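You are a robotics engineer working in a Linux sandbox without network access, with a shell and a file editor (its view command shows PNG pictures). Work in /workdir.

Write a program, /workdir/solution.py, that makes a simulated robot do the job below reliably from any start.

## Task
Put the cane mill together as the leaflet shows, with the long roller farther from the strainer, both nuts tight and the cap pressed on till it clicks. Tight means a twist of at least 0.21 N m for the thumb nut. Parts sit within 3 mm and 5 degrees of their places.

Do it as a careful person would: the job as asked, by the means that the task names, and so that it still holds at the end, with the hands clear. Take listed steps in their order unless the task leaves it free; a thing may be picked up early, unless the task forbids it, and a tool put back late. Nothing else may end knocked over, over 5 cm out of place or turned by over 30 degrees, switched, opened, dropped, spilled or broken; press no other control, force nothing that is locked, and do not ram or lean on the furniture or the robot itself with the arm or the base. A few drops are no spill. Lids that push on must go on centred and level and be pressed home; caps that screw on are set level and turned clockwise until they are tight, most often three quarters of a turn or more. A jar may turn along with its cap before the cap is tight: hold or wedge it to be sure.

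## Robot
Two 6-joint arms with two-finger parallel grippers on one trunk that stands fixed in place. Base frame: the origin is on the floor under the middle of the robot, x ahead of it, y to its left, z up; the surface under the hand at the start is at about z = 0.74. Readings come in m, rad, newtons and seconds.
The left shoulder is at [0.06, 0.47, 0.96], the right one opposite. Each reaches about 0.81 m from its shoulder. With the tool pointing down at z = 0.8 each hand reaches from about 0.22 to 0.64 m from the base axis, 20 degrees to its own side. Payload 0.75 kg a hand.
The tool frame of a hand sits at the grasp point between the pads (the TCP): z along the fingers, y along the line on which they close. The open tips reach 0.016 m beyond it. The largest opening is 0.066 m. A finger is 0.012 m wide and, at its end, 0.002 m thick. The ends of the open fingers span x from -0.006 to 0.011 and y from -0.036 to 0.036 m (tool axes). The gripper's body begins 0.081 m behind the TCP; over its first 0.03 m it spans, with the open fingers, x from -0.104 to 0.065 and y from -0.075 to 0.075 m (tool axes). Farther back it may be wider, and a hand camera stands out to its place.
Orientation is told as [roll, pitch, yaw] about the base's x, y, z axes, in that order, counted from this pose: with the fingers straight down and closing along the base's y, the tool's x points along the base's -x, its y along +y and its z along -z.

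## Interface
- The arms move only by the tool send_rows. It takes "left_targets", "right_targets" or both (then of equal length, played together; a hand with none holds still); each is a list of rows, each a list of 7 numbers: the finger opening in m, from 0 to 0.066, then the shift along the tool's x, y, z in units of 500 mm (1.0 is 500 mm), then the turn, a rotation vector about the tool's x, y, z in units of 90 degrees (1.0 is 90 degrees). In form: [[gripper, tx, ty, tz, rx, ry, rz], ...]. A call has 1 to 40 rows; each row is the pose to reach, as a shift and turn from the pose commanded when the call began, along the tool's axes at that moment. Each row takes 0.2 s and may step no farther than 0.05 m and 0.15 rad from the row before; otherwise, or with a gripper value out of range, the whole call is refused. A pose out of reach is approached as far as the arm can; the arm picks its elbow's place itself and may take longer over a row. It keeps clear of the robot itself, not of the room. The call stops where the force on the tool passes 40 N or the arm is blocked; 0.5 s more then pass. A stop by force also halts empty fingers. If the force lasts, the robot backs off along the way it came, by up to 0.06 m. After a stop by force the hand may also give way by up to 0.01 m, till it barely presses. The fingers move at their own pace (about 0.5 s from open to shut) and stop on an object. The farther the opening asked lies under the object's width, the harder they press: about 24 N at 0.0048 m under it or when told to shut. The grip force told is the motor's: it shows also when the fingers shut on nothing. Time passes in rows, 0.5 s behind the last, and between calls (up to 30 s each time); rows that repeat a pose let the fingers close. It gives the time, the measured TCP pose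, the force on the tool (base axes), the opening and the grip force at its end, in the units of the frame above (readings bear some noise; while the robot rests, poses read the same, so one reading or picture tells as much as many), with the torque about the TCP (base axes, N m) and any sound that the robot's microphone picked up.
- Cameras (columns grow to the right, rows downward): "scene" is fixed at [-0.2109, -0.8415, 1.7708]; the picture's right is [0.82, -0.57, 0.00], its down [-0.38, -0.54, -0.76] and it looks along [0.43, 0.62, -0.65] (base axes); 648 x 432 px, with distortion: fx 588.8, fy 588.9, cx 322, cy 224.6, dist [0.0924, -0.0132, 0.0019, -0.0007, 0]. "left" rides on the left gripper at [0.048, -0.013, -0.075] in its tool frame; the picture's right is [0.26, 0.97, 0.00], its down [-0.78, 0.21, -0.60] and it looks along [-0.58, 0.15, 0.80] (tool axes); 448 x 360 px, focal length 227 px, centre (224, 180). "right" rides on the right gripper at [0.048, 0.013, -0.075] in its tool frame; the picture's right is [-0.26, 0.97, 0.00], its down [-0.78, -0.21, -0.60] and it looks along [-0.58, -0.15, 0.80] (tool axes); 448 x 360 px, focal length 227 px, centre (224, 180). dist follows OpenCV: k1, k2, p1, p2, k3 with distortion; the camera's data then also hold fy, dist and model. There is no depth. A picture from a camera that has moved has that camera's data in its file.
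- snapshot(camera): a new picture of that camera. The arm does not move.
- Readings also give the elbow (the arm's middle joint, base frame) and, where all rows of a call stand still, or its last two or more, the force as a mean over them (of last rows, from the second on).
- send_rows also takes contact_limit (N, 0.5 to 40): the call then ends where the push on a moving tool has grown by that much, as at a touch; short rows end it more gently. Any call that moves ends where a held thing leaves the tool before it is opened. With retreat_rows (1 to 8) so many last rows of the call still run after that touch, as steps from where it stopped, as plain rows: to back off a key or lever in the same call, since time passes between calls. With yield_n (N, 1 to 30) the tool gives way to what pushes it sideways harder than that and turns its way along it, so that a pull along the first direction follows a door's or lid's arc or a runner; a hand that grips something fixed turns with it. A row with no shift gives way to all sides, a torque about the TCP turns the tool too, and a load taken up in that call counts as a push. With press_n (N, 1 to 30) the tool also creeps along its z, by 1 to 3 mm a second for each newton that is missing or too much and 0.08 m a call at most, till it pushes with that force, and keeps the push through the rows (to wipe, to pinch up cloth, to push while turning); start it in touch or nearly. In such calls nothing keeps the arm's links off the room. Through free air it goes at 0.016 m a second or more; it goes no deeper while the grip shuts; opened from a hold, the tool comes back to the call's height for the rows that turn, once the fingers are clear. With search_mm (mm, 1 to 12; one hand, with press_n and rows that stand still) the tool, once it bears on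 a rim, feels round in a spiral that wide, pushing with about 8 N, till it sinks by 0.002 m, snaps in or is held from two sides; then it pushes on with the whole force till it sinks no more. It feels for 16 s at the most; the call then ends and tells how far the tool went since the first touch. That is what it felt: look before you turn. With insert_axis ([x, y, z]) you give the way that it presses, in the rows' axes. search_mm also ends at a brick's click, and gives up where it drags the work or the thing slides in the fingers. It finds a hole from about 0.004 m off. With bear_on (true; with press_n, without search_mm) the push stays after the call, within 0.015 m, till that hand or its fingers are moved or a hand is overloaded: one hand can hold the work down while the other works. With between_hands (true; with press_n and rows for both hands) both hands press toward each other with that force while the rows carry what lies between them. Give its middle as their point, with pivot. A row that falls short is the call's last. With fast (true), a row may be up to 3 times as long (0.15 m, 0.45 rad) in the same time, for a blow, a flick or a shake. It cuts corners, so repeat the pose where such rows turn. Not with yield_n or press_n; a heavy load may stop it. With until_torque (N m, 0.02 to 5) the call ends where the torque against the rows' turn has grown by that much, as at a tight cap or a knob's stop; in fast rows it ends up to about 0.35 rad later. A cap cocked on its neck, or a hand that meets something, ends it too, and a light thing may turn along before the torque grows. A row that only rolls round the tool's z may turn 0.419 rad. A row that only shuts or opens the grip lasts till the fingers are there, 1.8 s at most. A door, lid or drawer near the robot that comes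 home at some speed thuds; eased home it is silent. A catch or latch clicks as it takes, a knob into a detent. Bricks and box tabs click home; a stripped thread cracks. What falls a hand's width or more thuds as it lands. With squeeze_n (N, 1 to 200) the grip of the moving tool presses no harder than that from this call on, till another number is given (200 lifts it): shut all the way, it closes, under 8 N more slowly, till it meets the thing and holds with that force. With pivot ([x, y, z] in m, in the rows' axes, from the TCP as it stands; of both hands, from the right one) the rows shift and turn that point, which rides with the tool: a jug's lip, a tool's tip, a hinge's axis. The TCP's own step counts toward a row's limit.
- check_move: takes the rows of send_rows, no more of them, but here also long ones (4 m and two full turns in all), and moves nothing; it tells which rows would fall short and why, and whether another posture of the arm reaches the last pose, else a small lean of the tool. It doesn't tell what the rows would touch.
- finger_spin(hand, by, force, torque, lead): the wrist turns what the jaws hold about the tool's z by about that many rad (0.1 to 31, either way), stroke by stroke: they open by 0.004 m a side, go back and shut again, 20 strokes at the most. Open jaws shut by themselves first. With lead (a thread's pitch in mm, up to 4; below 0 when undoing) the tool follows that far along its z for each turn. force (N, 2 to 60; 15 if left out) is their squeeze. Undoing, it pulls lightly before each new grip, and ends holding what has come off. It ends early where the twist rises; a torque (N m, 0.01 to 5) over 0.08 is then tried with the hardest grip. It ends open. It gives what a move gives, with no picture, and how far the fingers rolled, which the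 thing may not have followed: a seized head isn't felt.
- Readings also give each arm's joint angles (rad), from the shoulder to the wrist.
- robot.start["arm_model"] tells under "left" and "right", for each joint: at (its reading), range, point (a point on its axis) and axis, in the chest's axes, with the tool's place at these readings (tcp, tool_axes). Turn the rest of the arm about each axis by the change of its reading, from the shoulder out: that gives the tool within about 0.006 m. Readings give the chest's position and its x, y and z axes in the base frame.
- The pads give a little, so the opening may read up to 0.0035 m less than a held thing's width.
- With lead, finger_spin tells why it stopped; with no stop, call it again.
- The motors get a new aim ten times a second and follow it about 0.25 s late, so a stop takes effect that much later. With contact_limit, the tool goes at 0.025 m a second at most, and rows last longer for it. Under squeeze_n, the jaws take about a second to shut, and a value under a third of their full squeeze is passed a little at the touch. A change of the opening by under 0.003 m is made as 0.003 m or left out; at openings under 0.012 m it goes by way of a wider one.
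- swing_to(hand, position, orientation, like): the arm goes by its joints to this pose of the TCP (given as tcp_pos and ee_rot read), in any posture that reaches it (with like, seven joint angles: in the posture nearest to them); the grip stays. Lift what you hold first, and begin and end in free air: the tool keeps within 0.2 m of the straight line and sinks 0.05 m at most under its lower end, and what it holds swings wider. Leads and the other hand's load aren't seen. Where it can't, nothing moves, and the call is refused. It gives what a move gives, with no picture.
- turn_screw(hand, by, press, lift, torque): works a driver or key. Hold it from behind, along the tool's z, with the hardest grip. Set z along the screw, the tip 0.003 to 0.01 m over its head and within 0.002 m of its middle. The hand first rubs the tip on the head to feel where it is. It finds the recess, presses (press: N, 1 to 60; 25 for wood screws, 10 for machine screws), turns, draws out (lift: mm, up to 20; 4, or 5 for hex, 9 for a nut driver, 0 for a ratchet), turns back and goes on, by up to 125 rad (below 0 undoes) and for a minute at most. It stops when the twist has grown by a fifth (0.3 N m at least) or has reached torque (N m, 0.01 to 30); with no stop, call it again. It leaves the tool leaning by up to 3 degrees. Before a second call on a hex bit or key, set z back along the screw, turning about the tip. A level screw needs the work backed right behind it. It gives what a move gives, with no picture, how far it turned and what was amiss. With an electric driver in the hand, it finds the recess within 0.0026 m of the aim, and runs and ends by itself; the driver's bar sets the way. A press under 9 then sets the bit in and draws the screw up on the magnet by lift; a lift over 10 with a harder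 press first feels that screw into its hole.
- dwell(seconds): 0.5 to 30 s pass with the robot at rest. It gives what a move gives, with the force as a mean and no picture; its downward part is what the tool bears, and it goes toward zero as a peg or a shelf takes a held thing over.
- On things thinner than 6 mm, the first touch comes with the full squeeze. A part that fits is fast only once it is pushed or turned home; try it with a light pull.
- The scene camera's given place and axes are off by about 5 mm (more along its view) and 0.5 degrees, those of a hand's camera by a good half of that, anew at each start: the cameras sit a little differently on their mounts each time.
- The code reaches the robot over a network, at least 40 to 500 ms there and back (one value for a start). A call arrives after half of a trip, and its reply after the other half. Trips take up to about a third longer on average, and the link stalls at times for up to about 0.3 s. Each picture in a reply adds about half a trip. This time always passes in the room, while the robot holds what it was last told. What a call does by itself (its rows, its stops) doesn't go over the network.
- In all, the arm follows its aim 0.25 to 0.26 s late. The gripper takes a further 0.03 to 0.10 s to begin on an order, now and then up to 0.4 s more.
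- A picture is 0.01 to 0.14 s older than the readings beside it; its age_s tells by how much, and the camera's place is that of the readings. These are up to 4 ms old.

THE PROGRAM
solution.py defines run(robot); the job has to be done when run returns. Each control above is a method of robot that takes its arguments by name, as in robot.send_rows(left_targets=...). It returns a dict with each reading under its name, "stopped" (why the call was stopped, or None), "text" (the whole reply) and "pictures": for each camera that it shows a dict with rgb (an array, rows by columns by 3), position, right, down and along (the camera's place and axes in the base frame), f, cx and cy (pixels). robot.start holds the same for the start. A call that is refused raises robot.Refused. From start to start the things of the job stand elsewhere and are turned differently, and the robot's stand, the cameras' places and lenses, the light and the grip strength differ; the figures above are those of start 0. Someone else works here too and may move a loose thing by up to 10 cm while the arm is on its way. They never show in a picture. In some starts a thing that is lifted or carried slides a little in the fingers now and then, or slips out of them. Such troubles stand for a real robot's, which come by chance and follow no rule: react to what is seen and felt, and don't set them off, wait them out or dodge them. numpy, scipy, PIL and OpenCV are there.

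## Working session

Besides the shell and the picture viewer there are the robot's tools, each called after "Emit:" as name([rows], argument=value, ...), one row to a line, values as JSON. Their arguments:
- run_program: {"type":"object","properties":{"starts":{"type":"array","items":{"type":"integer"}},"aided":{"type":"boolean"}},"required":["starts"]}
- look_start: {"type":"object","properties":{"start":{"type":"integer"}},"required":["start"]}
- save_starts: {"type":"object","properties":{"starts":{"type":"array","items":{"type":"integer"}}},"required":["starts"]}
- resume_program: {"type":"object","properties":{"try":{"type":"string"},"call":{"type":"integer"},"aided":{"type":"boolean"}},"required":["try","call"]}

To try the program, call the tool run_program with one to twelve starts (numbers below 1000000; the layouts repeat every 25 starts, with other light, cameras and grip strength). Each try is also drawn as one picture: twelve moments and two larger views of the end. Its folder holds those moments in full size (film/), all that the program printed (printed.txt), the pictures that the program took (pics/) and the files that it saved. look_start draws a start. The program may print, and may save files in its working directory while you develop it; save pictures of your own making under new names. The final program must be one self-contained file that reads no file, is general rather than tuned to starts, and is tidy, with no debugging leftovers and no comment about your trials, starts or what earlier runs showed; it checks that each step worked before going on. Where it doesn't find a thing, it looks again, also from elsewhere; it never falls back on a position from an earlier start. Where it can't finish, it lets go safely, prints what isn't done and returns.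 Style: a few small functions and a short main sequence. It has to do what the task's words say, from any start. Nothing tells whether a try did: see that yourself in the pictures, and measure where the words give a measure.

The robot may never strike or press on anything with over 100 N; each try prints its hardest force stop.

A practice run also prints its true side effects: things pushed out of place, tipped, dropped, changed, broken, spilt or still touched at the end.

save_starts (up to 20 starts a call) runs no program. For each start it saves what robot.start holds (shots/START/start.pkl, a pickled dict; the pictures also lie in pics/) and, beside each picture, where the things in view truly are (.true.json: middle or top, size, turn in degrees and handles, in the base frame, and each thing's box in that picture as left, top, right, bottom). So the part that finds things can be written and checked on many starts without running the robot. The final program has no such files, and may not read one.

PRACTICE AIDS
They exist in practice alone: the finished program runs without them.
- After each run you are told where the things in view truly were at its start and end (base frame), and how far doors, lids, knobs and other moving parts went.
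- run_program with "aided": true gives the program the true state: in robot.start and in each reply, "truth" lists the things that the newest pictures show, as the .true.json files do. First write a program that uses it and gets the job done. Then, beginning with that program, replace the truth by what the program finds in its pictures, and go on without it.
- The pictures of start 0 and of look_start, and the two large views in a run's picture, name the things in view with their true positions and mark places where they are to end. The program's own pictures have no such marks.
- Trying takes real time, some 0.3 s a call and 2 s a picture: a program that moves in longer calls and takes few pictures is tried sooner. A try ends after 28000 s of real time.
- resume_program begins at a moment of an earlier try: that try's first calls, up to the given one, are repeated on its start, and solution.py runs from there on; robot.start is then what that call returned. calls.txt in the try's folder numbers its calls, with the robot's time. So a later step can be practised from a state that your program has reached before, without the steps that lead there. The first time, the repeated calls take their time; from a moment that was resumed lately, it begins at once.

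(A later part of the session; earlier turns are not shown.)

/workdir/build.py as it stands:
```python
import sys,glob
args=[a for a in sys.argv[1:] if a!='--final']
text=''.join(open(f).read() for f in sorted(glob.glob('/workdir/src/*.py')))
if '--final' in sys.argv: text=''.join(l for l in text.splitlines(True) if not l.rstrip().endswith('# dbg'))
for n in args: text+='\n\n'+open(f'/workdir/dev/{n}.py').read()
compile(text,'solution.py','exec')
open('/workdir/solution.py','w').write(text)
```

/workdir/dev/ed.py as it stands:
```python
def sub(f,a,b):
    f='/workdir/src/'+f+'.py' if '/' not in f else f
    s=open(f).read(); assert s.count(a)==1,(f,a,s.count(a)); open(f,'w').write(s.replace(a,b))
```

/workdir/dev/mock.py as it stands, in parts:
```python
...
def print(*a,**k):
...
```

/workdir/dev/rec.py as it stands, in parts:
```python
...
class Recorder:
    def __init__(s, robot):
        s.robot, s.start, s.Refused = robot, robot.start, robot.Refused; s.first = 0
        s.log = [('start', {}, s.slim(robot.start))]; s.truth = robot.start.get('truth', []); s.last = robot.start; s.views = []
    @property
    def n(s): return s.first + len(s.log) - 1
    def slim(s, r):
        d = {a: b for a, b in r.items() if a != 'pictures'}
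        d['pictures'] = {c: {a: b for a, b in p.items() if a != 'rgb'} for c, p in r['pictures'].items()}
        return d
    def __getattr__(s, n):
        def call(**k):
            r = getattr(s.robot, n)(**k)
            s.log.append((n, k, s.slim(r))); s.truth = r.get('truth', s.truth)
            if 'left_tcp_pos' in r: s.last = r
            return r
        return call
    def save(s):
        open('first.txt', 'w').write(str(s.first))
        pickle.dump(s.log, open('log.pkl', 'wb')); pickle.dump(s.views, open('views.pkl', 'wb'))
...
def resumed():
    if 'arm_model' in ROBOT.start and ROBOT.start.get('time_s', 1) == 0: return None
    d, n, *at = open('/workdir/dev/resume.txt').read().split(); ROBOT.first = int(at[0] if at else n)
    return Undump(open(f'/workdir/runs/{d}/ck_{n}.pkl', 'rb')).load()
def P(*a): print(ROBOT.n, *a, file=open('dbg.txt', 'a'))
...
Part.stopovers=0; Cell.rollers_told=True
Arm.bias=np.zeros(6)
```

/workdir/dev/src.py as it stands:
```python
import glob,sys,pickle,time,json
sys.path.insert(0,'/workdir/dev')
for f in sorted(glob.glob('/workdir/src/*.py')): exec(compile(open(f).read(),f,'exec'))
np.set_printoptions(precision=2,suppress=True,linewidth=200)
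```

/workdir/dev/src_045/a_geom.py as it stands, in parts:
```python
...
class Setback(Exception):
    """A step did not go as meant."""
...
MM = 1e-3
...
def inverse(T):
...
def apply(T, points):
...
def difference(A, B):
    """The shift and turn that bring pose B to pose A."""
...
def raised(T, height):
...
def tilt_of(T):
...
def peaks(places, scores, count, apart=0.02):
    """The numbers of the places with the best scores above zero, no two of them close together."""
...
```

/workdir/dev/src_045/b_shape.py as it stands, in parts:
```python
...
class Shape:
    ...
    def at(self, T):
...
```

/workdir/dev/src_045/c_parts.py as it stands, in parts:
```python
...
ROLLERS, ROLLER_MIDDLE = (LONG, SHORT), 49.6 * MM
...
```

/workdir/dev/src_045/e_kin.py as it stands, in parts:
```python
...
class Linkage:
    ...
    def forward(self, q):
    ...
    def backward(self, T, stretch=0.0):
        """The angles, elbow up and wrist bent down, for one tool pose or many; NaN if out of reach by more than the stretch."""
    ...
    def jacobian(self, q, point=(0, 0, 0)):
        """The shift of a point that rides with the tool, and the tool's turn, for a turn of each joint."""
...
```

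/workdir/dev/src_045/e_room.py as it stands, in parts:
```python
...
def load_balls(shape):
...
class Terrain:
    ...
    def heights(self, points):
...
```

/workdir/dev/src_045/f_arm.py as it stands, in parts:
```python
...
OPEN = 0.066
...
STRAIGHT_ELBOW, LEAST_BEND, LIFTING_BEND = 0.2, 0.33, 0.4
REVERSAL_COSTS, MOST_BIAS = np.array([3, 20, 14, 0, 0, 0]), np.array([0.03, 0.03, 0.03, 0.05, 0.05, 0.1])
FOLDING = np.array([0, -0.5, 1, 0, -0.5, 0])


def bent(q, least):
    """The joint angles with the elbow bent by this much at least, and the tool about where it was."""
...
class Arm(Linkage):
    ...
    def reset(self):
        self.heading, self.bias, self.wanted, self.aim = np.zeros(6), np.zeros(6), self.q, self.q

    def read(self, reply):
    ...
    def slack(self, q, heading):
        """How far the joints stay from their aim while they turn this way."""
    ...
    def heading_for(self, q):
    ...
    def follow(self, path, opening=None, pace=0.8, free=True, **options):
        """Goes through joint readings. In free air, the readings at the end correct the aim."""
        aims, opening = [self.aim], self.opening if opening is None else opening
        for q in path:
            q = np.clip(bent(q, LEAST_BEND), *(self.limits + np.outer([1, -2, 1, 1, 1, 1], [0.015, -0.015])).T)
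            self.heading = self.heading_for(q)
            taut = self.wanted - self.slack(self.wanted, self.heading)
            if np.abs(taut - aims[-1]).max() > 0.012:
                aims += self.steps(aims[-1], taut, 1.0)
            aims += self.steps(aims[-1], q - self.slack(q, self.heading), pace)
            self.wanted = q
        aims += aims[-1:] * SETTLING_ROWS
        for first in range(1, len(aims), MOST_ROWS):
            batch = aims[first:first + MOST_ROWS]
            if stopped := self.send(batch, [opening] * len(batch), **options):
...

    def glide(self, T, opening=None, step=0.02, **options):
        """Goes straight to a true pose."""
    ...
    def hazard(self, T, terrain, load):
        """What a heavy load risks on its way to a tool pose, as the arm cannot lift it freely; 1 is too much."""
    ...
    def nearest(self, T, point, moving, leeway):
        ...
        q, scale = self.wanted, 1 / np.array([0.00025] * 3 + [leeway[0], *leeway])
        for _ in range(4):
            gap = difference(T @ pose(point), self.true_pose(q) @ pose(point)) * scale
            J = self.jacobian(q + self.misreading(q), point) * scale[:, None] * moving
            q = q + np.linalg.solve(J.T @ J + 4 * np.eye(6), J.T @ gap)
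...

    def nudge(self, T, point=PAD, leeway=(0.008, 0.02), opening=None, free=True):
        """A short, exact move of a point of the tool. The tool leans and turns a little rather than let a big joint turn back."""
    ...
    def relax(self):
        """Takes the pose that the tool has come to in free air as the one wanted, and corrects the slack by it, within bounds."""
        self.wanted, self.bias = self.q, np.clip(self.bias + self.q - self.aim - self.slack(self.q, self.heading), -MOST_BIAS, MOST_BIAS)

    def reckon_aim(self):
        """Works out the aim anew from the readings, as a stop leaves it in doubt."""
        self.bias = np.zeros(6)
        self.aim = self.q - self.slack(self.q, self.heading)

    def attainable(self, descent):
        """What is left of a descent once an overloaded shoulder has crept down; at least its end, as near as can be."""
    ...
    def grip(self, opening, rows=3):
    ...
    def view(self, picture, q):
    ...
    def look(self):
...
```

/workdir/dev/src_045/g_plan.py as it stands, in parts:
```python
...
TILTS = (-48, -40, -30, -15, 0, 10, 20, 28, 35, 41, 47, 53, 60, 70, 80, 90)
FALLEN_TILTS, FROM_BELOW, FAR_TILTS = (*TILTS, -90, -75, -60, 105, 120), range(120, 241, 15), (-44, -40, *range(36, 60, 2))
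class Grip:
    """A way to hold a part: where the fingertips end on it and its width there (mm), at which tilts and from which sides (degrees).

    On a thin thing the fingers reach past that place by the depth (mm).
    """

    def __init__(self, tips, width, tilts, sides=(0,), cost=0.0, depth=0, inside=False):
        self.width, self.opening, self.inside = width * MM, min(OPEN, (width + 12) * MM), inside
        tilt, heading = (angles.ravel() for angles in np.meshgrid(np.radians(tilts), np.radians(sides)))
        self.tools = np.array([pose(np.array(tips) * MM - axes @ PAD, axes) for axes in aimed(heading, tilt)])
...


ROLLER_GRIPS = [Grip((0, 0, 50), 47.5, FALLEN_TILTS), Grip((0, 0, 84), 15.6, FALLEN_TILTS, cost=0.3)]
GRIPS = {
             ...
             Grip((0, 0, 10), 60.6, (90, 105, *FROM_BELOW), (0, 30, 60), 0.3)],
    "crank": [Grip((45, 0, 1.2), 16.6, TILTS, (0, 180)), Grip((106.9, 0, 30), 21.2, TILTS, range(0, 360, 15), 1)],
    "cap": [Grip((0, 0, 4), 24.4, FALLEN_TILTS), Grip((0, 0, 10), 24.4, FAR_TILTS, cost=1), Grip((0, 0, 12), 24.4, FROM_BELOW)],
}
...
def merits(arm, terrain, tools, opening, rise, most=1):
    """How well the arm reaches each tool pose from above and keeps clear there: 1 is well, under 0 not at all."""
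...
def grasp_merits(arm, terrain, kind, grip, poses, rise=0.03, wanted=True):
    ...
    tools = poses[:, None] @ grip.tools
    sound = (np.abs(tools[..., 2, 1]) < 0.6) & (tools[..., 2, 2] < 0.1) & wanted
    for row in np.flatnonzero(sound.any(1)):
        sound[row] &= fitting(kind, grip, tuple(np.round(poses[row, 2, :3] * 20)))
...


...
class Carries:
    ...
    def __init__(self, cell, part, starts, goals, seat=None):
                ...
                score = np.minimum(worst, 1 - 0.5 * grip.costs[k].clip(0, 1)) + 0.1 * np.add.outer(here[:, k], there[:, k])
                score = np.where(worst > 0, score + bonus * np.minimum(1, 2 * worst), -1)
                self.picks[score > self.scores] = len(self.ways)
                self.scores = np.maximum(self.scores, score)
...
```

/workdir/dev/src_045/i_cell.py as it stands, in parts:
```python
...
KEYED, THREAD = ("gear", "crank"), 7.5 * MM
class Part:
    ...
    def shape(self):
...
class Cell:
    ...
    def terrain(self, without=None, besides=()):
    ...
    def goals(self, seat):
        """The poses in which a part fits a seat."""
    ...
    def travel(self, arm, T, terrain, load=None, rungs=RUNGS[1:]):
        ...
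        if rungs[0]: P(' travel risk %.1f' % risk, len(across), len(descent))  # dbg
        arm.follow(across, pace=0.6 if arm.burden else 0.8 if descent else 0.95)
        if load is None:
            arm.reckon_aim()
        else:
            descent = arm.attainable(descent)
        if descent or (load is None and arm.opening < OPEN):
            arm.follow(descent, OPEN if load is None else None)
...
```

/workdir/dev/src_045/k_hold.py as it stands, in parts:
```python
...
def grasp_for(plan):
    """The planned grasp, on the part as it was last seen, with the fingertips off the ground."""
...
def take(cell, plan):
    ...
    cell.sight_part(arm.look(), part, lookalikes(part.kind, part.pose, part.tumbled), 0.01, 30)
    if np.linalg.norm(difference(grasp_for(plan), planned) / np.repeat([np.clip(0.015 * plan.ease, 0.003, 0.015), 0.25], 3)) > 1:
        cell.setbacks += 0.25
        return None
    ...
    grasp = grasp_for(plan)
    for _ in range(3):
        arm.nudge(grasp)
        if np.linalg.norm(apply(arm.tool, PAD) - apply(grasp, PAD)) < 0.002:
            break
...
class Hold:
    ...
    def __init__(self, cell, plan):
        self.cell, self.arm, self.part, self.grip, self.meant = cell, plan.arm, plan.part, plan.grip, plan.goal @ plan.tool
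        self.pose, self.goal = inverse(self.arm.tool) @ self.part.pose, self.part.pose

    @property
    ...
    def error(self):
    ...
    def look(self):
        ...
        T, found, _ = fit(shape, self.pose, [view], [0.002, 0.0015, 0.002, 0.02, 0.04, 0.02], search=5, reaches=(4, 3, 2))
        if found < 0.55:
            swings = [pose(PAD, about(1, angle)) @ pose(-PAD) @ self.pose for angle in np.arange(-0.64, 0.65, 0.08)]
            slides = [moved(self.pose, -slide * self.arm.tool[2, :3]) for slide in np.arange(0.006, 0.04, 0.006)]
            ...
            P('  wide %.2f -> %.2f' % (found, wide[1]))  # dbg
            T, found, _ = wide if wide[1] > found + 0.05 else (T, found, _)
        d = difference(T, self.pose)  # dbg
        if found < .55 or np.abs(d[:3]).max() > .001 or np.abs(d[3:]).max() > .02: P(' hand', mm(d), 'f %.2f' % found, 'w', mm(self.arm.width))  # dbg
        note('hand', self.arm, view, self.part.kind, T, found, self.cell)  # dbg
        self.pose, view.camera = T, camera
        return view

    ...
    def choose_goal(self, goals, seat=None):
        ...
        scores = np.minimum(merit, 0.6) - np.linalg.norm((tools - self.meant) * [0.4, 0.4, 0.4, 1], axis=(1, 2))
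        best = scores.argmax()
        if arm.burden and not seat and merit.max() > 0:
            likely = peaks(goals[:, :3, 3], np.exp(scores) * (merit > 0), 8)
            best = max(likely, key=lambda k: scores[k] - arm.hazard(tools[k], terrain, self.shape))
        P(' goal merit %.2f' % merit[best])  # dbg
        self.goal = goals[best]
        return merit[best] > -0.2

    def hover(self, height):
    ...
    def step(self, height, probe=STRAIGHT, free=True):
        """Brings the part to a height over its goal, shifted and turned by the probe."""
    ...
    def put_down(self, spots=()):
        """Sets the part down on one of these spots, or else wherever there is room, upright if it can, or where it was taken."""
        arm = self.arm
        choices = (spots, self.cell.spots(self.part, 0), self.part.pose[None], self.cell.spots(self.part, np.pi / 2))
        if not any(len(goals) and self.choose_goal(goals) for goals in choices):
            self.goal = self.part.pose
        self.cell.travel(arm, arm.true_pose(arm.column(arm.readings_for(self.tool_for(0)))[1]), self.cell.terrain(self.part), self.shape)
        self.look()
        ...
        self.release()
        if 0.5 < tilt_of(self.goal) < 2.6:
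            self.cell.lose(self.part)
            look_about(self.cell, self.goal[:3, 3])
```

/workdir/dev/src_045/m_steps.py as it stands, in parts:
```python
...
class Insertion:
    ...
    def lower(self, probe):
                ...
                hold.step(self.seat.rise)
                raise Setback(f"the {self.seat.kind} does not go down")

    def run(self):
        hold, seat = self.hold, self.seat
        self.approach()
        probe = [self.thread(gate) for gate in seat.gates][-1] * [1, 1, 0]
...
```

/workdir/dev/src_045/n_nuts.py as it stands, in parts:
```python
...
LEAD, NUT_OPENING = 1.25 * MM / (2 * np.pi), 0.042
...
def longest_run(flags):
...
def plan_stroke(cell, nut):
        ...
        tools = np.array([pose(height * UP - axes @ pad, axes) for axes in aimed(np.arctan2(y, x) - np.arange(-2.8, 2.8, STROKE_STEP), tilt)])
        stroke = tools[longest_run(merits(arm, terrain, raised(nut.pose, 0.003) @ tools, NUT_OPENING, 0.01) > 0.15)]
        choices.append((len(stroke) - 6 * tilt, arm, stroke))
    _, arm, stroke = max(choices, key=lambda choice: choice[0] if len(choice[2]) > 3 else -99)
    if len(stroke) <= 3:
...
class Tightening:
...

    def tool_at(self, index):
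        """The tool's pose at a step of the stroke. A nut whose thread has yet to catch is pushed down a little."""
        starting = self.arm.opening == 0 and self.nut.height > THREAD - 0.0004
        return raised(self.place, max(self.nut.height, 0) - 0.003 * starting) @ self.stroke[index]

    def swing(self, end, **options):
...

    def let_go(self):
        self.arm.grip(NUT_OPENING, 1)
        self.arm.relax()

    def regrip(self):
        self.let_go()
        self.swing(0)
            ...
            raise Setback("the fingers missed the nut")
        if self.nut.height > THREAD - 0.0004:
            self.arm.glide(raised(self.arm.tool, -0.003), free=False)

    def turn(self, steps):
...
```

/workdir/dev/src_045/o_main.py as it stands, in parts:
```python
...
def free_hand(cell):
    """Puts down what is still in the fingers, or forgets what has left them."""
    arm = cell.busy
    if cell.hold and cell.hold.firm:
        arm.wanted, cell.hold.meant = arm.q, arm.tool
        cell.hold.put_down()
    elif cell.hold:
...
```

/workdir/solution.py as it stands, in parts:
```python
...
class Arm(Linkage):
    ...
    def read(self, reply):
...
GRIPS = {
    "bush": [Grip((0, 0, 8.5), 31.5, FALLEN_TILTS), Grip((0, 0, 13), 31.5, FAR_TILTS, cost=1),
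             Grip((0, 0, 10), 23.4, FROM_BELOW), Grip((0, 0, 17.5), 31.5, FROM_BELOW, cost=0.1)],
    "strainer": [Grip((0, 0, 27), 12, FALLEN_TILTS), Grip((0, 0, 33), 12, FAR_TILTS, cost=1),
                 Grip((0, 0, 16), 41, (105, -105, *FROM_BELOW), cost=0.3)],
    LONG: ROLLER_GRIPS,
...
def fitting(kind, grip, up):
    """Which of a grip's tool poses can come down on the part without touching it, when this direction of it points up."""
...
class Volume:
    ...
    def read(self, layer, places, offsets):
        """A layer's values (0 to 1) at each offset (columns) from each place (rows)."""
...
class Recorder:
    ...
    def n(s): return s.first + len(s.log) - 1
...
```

```bash
cd /workdir && grep -n -A10 "^def peaks" src/*.py | cut -d- -f3- ; cat > /tmp/e1.py <<'EOF'
import sys; sys.path.insert(0,'/workdir/dev')
from ed import sub
# controller
sub('f_arm','''REVERSAL_COSTS, MOST_BIAS = np.array([3, 20, 14, 0, 0, 0]), np.array([0.03, 0.03, 0.03, 0.05, 0.05, 0.1])
FOLDING = np.array([0, -0.5, 1, 0, -0.5, 0])
''','''REVERSAL_COSTS, FOLDING = np.array([3, 20, 14, 0, 0, 0]), np.array([0, -0.5, 1, 0, -0.5, 0])
# The turn after which a joint surely slides, and by how much the pose commanded may drift from one move to the next.
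LONG_RUN, DRIFT = 0.03, np.diag(np.repeat([0.0002, 0.0005], 3) ** 2)
''')
sub('f_arm','''        self.heading, self.bias, self.wanted, self.aim = np.zeros(6), np.zeros(6), self.q, self.q
''','''        """Starts afresh from the readings, which tell the pose commanded only roughly."""
        (self.heading, self.bias, self.runs), self.wanted, self.aim = np.zeros((3, 6)), self.q, self.q
        self.doubt = 0.015 ** 2 * self.fixed_jacobian() @ self.fixed_jacobian().T + DRIFT

    def fixed_jacobian(self):
        return self.jacobian(self.q, apply(inverse(self.forward(self.q)), self.shoulder))
''')
sub('f_arm','''        aims, opening = [self.aim], self.opening if opening is None else opening
        for q in path:
            q = np.clip(bent(q, LEAST_BEND), *(self.limits + np.outer([1, -2, 1, 1, 1, 1], [0.015, -0.015])).T)
            self.heading = self.heading_for(q)
''','''        aims, opening, self.runs = [self.aim], self.opening if opening is None else opening, np.zeros(6)
        self.bias = self.bias * ((np.ptp([self.wanted, *path], axis=0) < LONG_RUN) | (self.burden > 0))
        for q in path:
            q = np.clip(bent(q, LEAST_BEND), *(self.limits + np.outer([1, -2, 1, 1, 1, 1], [0.015, -0.015])).T)
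            heading = self.heading_for(q)
            self.heading, self.runs = heading, self.runs * (heading == self.heading) + (q - self.wanted) * heading
''')
sub('f_arm','''        """Takes the pose that the tool has come to in free air as the one wanted, and corrects the slack by it, within bounds."""
        self.wanted, self.bias = self.q, np.clip(self.bias + self.q - self.aim - self.slack(self.q, self.heading), -MOST_BIAS, MOST_BIAS)

    def reckon_aim(self):
        """Works out the aim anew from the readings, as a stop leaves it in doubt."""
        self.bias = np.zeros(6)
        self.aim = self.q - self.slack(self.q, self.heading)
''','''        """Takes the pose that the tool has come to in free air as the one wanted.

        A Kalman filter shares out the lag between the pose commanded, which rows only shift, and the joints' friction.
        """
        J, lag = self.fixed_jacobian(), self.q - self.aim - self.slack(self.q, self.heading) + self.bias
        noise = (np.where(self.runs > LONG_RUN, 0.004, 0.02) + self.burden * np.array([0, 0.01, 0.002, 0, 0.002, 0])) ** 2
        weights = np.linalg.inv(self.doubt + J * noise @ J.T)
        friction = noise * (J.T @ weights @ J @ lag)
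        self.doubt = self.doubt - self.doubt @ weights @ self.doubt + DRIFT
        self.wanted, self.aim, self.bias, self.runs = self.q, self.aim + lag - friction, np.clip(friction, -0.04, 0.04), np.zeros(6)
''')
sub('i_cell','''        arm.follow(across, pace=0.6 if arm.burden else 0.8 if descent else 0.95)
        if load is None:
            arm.reckon_aim()
        else:
            descent = arm.attainable(descent)
''','''        if risk > 50 and load is not None:
            raise Setback("there is no clear way")
        arm.follow(across, pace=0.6 if arm.burden else 0.8 if descent else 0.95)
        descent = arm.attainable(descent) if arm.burden else descent
''')
# nuts
sub('n_nuts','''        stroke = tools[longest_run(merits(arm, terrain, raised(nut.pose, 0.003) @ tools, NUT_OPENING, 0.01) > 0.15)]
        choices.append((len(stroke) - 6 * tilt, arm, stroke))
''','''        sound = merits(arm, terrain, raised(nut.pose, 0.003) @ tools, NUT_OPENING, 0.01) > 0.15
        for bend, worth in ((0.62, 1), (0, 0.6)):
            stroke = tools[longest_run(sound & (arm.backward(nut.pose @ tools)[:, 2] > bend))]
            choices.append((worth * len(stroke) - 6 * tilt, arm, stroke))
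''')
sub('n_nuts','''    def tool_at(self, index):
        """The tool's pose at a step of the stroke. A nut whose thread has yet to catch is pushed down a little."""
        starting = self.arm.opening == 0 and self.nut.height > THREAD - 0.0004
        return raised(self.place, max(self.nut.height, 0) - 0.003 * starting) @ self.stroke[index]
''','''    @property
    def push(self):
        """How far the held nut is pushed down while its thread may have yet to catch."""
        return 0.004 * (self.arm.opening == 0 and self.nut.height > THREAD - 2 * np.pi * LEAD)

    def tool_at(self, index):
        return raised(self.place, max(self.nut.height, 0) - self.push) @ self.stroke[index]
''')
sub('n_nuts','''    def let_go(self):
        self.arm.grip(NUT_OPENING, 1)
''','''    def let_go(self):
        if self.push and (self.arm.tool - self.tool_at(self.at))[2, 3] > self.push + 0.0025:
            self.arm.relax()
            self.arm.nudge(self.tool_at(self.at), free=False)
        self.arm.grip(NUT_OPENING, 1)
''')
sub('n_nuts','''        if self.nut.height > THREAD - 0.0004:
            self.arm.glide(raised(self.arm.tool, -0.003), free=False)
''','''        if self.push:
            self.arm.glide(raised(self.arm.tool, -self.push), free=False)
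''')
# grips
sub('g_plan','''    On a thin thing the fingers reach past that place by the depth (mm).
    """

    def __init__(self, tips, width, tilts, sides=(0,), cost=0.0, depth=0, inside=False):
        self.width, self.opening, self.inside = width * MM, min(OPEN, (width + 12) * MM), inside
''','''    On a thin thing the fingers reach past that place by the depth (mm). A part that hangs from its grip has to be upright,
    and one that pivots in it is hard to set into a seat.
    """

    def __init__(self, tips, width, tilts, sides=(0,), cost=0.0, depth=0, inside=False, hangs=False, pivots=False):
        self.width, self.opening = width * MM, min(OPEN, (width + 12) * MM)
        self.inside, self.hangs, self.pivots = inside, hangs, pivots
''')
sub('g_plan','''Grip((0, 0, 84), 15.6, FALLEN_TILTS, cost=0.3)]''','''Grip((0, 0, 84), 15.6, TILTS, cost=0.3, hangs=True)]''')
sub('g_plan','''    "crank": [Grip((45, 0, 1.2), 16.6, TILTS, (0, 180)), Grip((106.9, 0, 30), 21.2, TILTS, range(0, 360, 15), 1)],
''','''    "crank": [Grip((0, 0, 8), 26.4, TILTS, (60, 75, 90, 105, 120, 240, 255, 270, 285, 300)),
              Grip((45, 0, 1.2), 16.6, TILTS, (0, 180), pivots=True), Grip((106.9, 0, 30), 21.2, TILTS, range(0, 360, 15), 1, pivots=True)],
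''')
sub('g_plan','''(tools[..., 2, 2] < 0.1) & wanted
''','''(tools[..., 2, 2] < 0.1) & ((poses[:, 2:3, 2] > 0.9) >= grip.hangs) & wanted
''')
sub('g_plan','''                score = np.where(worst > 0, score + bonus * np.minimum(1, 2 * worst), -1)
''','''                score = np.where(worst > 0, (score + bonus * np.minimum(1, 2 * worst)) * (0.35 if seat and grip.pivots else 1), -1)
''')
# hold
sub('k_hold','''    if np.linalg.norm(difference(grasp_for(plan), planned) / np.repeat([np.clip(0.015 * plan.ease, 0.003, 0.015), 0.25], 3)) > 1:
''','''    leeway = np.repeat([np.clip(0.015 * plan.ease, 0.003, 0.015), 0.1 if part.kind in ROLLERS else 0.25], 3)
    if np.linalg.norm(difference(grasp_for(plan), planned) / leeway) > 1:
''')
sub('k_hold','''        self.pose, self.goal = inverse(self.arm.tool) @ self.part.pose, self.part.pose
''','''        self.pose, self.goal, self.match, self.fumbles = inverse(self.arm.tool) @ self.part.pose, self.part.pose, 0.0, 0
''')
sub('k_hold','''        if found < 0.55:
''','''        if found < max(0.55, self.match - 0.08):
''')
sub('k_hold','''            T, found, _ = wide if wide[1] > found + 0.05 else (T, found, _)
''','''            if wide[1] > found + 0.05:
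                T, found, _ = wide
''')
sub('k_hold','''        self.pose, view.camera = T, camera
''','''        self.pose, self.match, view.camera = T, found, camera
''')
sub('k_hold','''        best = scores.argmax()
        if arm.burden and not seat and merit.max() > 0:
            likely = peaks(goals[:, :3, 3], np.exp(scores) * (merit > 0), 8)
            best = max(likely, key=lambda k: scores[k] - arm.hazard(tools[k], terrain, self.shape))
        P(' goal merit %.2f' % merit[best])  # dbg
        self.goal = goals[best]
        return merit[best] > -0.2
''','''        hazards = {scores.argmax(): 0.0}
        if arm.burden and not seat and merit.max() > -0.2:
            hazards = {k: arm.hazard(tools[k], terrain, self.shape) for k in peaks(goals[:, :3, 3], np.exp(scores) * (merit > -0.2), 8)}
        best = max(hazards, key=lambda k: scores[k] - hazards[k])
        P(' goal merit %.2f hazard %.2f' % (merit[best], hazards[best]))  # dbg
        self.goal = goals[best]
        return merit[best] > -0.2 and hazards[best] < 1.2
''')
sub('k_hold','''        """Sets the part down on one of these spots, or else wherever there is room, upright if it can, or where it was taken."""
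''','''        """Sets the part down on one of these spots, or else wherever there is room, upright if it can, or at last just where it is."""
''')
sub('k_hold','''            self.goal = self.part.pose
        self.cell.travel''','''            points = load_balls(self.shape.at(arm.tool))[:, :3]
            self.goal = raised(arm.tool @ self.pose, np.max(self.cell.terrain(self.part).heights(points) - points[:, 2]))
        self.cell.travel''')
sub('k_hold','''        if 0.5 < tilt_of(self.goal) < 2.6:
''','''        if 0.1 < tilt_of(self.goal) < 3:
''')
sub('o_main','''    if cell.hold and cell.hold.firm:
        arm.wanted, cell.hold.meant = arm.q, arm.tool
''','''    if cell.hold and cell.hold.firm and cell.hold.fumbles < 2:
        arm.wanted, cell.hold.meant, cell.hold.fumbles = arm.q, arm.tool, cell.hold.fumbles + 1
''')
sub('o_main','''    for _ in range(3):
        try:
            free_hand(cell)''','''    for _ in range(4):
        try:
            free_hand(cell)''')
sub('m_steps','''                raise Setback(f"the {self.seat.kind} does not go down")
''','''                raise Setback(f"the {self.seat.kind} does not go down")
        if self.seat.kind == "crank" and hold.look() and hold.error[2] > drop + 0.005:
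            hold.step(self.seat.rise)
            raise Setback("the crank has swung in the fingers")
''')
EOF
python /tmp/e1.py && sed -i 's/^Arm.bias=np.zeros(6)$/Arm.bias=np.zeros(6); Arm.runs=np.zeros(6); Arm.doubt=DRIFT*25/' dev/rec.py && cat dev/all.sh && grep -n "slack\|reckon" dev/mock.py | head
```

```text
src/a_geom.py:99:def peaks(places, scores, count, apart=0.02):
    """The numbers of the places with the best scores above zero, no two of them close together."""
    scores, best = scores.copy(), []
    while len(best) < count and len(scores) and scores.max() > 0:
        best.append(scores.argmax())
        scores[np.linalg.norm(places - places[best[-1]], axis=1) < apart] = 0
    return best


export OMP_NUM_THREADS=1 OPENBLAS_NUM_THREADS=1
cd /workdir; echo "$@" | tr ' ' '\n' | timeout 570 xargs -P2 -I{} sh -c 'python dev/mock.py {} > /tmp/out{}.txt 2>&1'
for s in "$@"; do cut -c1-170 /tmp/out$s.txt | sed 's/survey.*missing \[\]//; s/calls.*cpu/cpu/'; done
29:            new=np.clip(q,c-a.bias+a.slack(q,np.ones(6)),c-a.bias+a.slack(q,-np.ones(6)))
```

```bash
cd /workdir && sh dev/all.sh 18 5 11 12 21 24 3 0
```

```text
## 18  sim 2078 cpu 129 MB 260
   ===== short roller left RELAY score 0.54 w 47.5 from [583.7 100.8 762.4] tilts [32, 30] t 242
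   ===== long roller left RELAY score 0.75 w 47.5 from [530.2 316.5 758.4] tilts [43, 47] t 613
   ===== guide right RELAY score 0.61 w 20.1 from [ 587.  -178.8  741. ] tilts [10, 10] t 456
   ===== bridge left RELAY score 0.00 w 48.0 from [397.  279.3 742.1] tilts [0, 0] t 727
   ===== bridge right RELAY score 0.68 w 33.0 from [356.2  85.  740. ] tilts [28, 28] t 828
## 5  sim 1741 cpu 46 MB 259
## 11  sim 2164 cpu 161 MB 263
   ===== short roller right RELAY score 0.73 w 15.6 from [657.7 -39.3 739.8] tilts [53, 53] t 440
   ===== long roller left RELAY score 0.22 w 47.5 from [554.9 110.5 752.6] tilts [46, 15] t 240
   ===== long roller left RELAY score 0.62 w 47.5 from [505.4 136.1 763.7] tilts [41, 53] t 634
   ===== bridge left RELAY score 0.79 w 48.0 from [486.3 312.6 740.2] tilts [0, 0] t 754
   ===== bush left RELAY score 0.92 w 31.5 from [382.  195.6 737.4] tilts [10, 10] t 1050
   ===== nut left RELAY score 0.91 w 30.0 from [409.9 310.3 738.7] tilts [10, 10] t 1579
## 12  sim 1842 cpu 93 MB 260
   ===== long roller left RELAY score 0.73 w 47.5 from [676.5 146.5 739.2] tilts [35, 35] t 539
   ===== guide left RELAY score 0.62 w 20.1 from [639.1  53.  741.1] tilts [48, 48] t 639
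## 21  sim 2011 cpu 116 MB 260
   ===== long roller left RELAY score 0.78 w 47.5 from [580.9 259.2 763.1] tilts [44, 47] t 504
   ===== guide left RELAY score 0.57 w 52.0 from [366.2 143.5 738. ] tilts [10, 10] t 623
   ===== bridge left RELAY score 0.67 w 48.0 from [567.7 404.5 736.5] tilts [0, 0] t 731
   ===== nut left RELAY score 0.90 w 30.0 from [388.8 352.5 736. ] tilts [10, 10] t 1409
## 24  sim 1874 cpu 97 MB 260
   ===== long roller left RELAY score 0.23 w 47.5 from [540.8 178.1 755.8] tilts [11, 80] t 513
   ===== bridge left RELAY score 0.17 w 33.0 from [680.3 122.8 740.6] tilts [47, 47] t 666
## 3  sim 1857 cpu 54 MB 260
   ===== bridge left RELAY score 0.82 w 48.0 from [385.7 197.2 740.7] tilts [1, 0] t 634
## 0  sim 1757 cpu 49 MB 260
   ===== nut right RELAY score 0.18 w 30.0 from [600.9  -9.4 738.1] tilts [44, 44] t 184
```

```bash
cd /workdir && python build.py --final && (python -m pyflakes solution.py 2>&1 | head -20); grep -n "dbg\|P(\|truth\|note(\|traceback\|open(" solution.py | head; awk 'length>150' solution.py | wc -l; wc -l solution.py; sed -n 1,30p solution.py; grep -n "\b_\b" solution.py | grep -v "for _ in" | cut -c1-140
```

```text
python3.13: No module named pyflakes
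5
2331 solution.py
import collections
import contextlib
import copy
import functools
import itertools

import cv2
import numpy as np
from scipy import ndimage
from scipy.spatial.transform import Rotation


class Setback(Exception):
    """A step did not go as meant."""


# ---------------------------------------------------------------- poses
# Poses are 4 x 4 matrices; lengths are in metres unless a name or a comment says mm.

MM = 1e-3
TABLE_Z = 0.74
UP = np.array([0.0, 0.0, 1.0])
FINGERS_DOWN = np.diag([-1.0, 1.0, -1.0])


def rot(vector):
    return cv2.Rodrigues(np.asarray(vector, float))[0]


def about(axis, angles):
381:            points, normals, _ = outline(shape.at(T), view, others)
547:    _, x0, x1, y0, y1 = (np.interp(-z, -FINGER[:, 0], column) for column in FINGER.T)
1028:        for side in np.argsort([len(poses) for poses, _ in sides]):
1157:    T, found, _ = fit(edges, max(fits, key=lambda result: result[1])[0], [view], doubt, reaches=(2,))
1169:    points, normals, _ = outline(BASE.at(T), view)
1345:        T, found, _ = max((fit(SHAPES[part.kind], guess, [view], [doubt, doubt, 0.004, sway, sway, 8 * doubt], sum(near, BASE.at(self.m
1449:        _, _, width, height = self.layers.shape
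1471:            edges, normals, _ = outline(shape.at(T), OVERHEAD, spacing=4)
1480:        ends = np.array([apply(T, [hull.min(0), hull.max(0)]).ravel() for _, T in found])
1481:        return [found[i] for i in peaks(ends, np.array([score for score, _ in found]), count, 0.03)]
1500:            for _, T in guesses for view in best_views(views, T, 2)]
1501:    T, found, _ = max(fits, key=lambda result: result[1] * min(result[2], 150), default=(pose(), 0, 0))
1541:        merits, scores, poses, _ = map(np.array, zip(*matches))
1547:                    for _, score, T, _ in sorted(matches, key=lambda result: result[0])[-2:]]
1548:    *_, T, found = max(matches, key=lambda result: result[0])
1635:        T, found, _ = fit(shape, self.pose, [view], [0.002, 0.0015, 0.002, 0.02, 0.04, 0.02], search=5, reaches=(4, 3, 2))
1642:                T, found, _ = wide
1750:        find_mount(arm, [picture for picture, _ in shots])
1763:    terrain, (x, y, _), tools = Terrain([UNKNOWN] + cell.fixtures + cell.shapes()), arm.outward(pose(target)), []
1857:        _, found, count = fit(SHAPES[part.kind], part.pose, best_views(views, part.pose, 3, others), [0.003] * 3 + [0.02] * 3, others, 
1981:    T, found, _ = max((fit(SHAPES[part.kind], guess, [view], [0.0007, 0.0007, 0.003, 0.03, 0.03, 0.1], others, search=4) for guess in g
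2003:    top, opening, *_ = PRESSES.get(part.kind, (edge_points(SHAPES[part.kind])[:, 2].max() / MM, 30))
2012:    _, arm, T = max(choices, key=lambda choice: choice[0])
2020:    (top, opening, sways, _), axes = PRESSES[kind], arm.tool[:3, :3]
2077:        x, y, _ = arm.outward(nut.pose) @ nut.pose[:3, :3]
2084:    _, arm, stroke = max(choices, key=lambda choice: choice[0] if len(choice[2]) > 3 else -99)
2205:    _, arm, tool, post, way = max(choices, key=lambda choice: choice[0])
```

```bash
cd /workdir && cat > /tmp/c1.py <<'EOF'
exec(open('/workdir/dev/src.py').read())
g=GRIPS['crank'][0]
ok=fitting('crank',g,(0.,0.,20.))
print(len(TILTS), ok.reshape(-1,len(TILTS)).astype(int))
EOF
python /tmp/c1.py; sed -n 1,70p dev/mock.py | grep -n "def P\|print\|RELAY"; python - <<'EOF'
import ast,builtins
src=open('/workdir/solution.py').read(); t=ast.parse(src)
# unused locals / globals
for f in ast.walk(t):
    if isinstance(f,ast.FunctionDef):
        st={n.id for n in ast.walk(f) if isinstance(n,ast.Name) and isinstance(n.ctx,ast.Store)}|{a.arg for a in f.args.args}
        ld={n.id for n in ast.walk(f) if isinstance(n,ast.Name) and isinstance(n.ctx,ast.Load)}
        u=st-ld-{'_','self'}
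        if u: print('unused',f.name,u)
ld={n.id for n in ast.walk(t) if isinstance(n,ast.Name) and isinstance(n.ctx,ast.Load)}|{n.attr for n in ast.walk(t) if isinstance(n,ast.Attribute) and isinstance(n.ctx,ast.Load)}
st={n.id for n in ast.walk(t) if isinstance(n,ast.Name) and isinstance(n.ctx,ast.Store)}|{n.name for n in ast.walk(t) if isinstance(n,(ast.FunctionDef,ast.ClassDef))}|{n.attr for n in ast.walk(t) if isinstance(n,ast.Attribute) and isinstance(n.ctx,ast.Store)}
print('never used',st-ld)
names={n.id for n in ast.walk(t) if isinstance(n,ast.Name) and isinstance(n.ctx,ast.Load)}
args={a.arg for n in ast.walk(t) if isinstance(n,ast.arguments) for a in n.args+n.kwonlyargs+[x for x in (n.vararg,n.kwarg) if x]}
print('undefined',names-st-args-set(dir(builtins)))
EOF
```

```text
16 [[1 1 1 1 1 1 1 1 1 1 1 1 1 1 0 0]
 [1 1 1 1 1 1 1 1 1 1 1 1 0 0 0 0]
 [1 1 1 1 1 1 1 1 1 1 1 1 0 0 0 0]
 [1 1 1 1 1 1 1 1 1 1 1 1 0 0 0 0]
 [1 1 1 1 1 1 1 1 1 1 1 1 0 0 0 0]
 [1 1 1 1 1 1 1 1 1 1 1 1 0 0 0 0]
 [1 1 1 1 1 1 1 1 1 1 1 1 0 0 0 0]
 [1 1 1 1 1 1 1 1 1 1 1 1 0 0 0 0]
 [1 1 1 1 1 1 1 1 1 1 1 1 0 0 0 0]
 [1 1 1 1 1 1 1 1 1 1 1 1 1 1 0 0]]
4:np.set_printoptions(precision=1,suppress=True,linewidth=200)
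6:def P(*a): LOG.append(' '.join(map(str,a)))
never used {'_', '__add__'}
undefined {'refusal', 'np', 'trouble', 'cv2', 'copy', 'ndimage', 'itertools', 'collections', 'Rotation', 'functools', 'contextlib'}
```

```bash
cd /workdir && python build.py --final && rm -rf dev/src_046 && cp -r src dev/src_046 && cp solution.py dev/final_046.py
```

```text
(no output)
```

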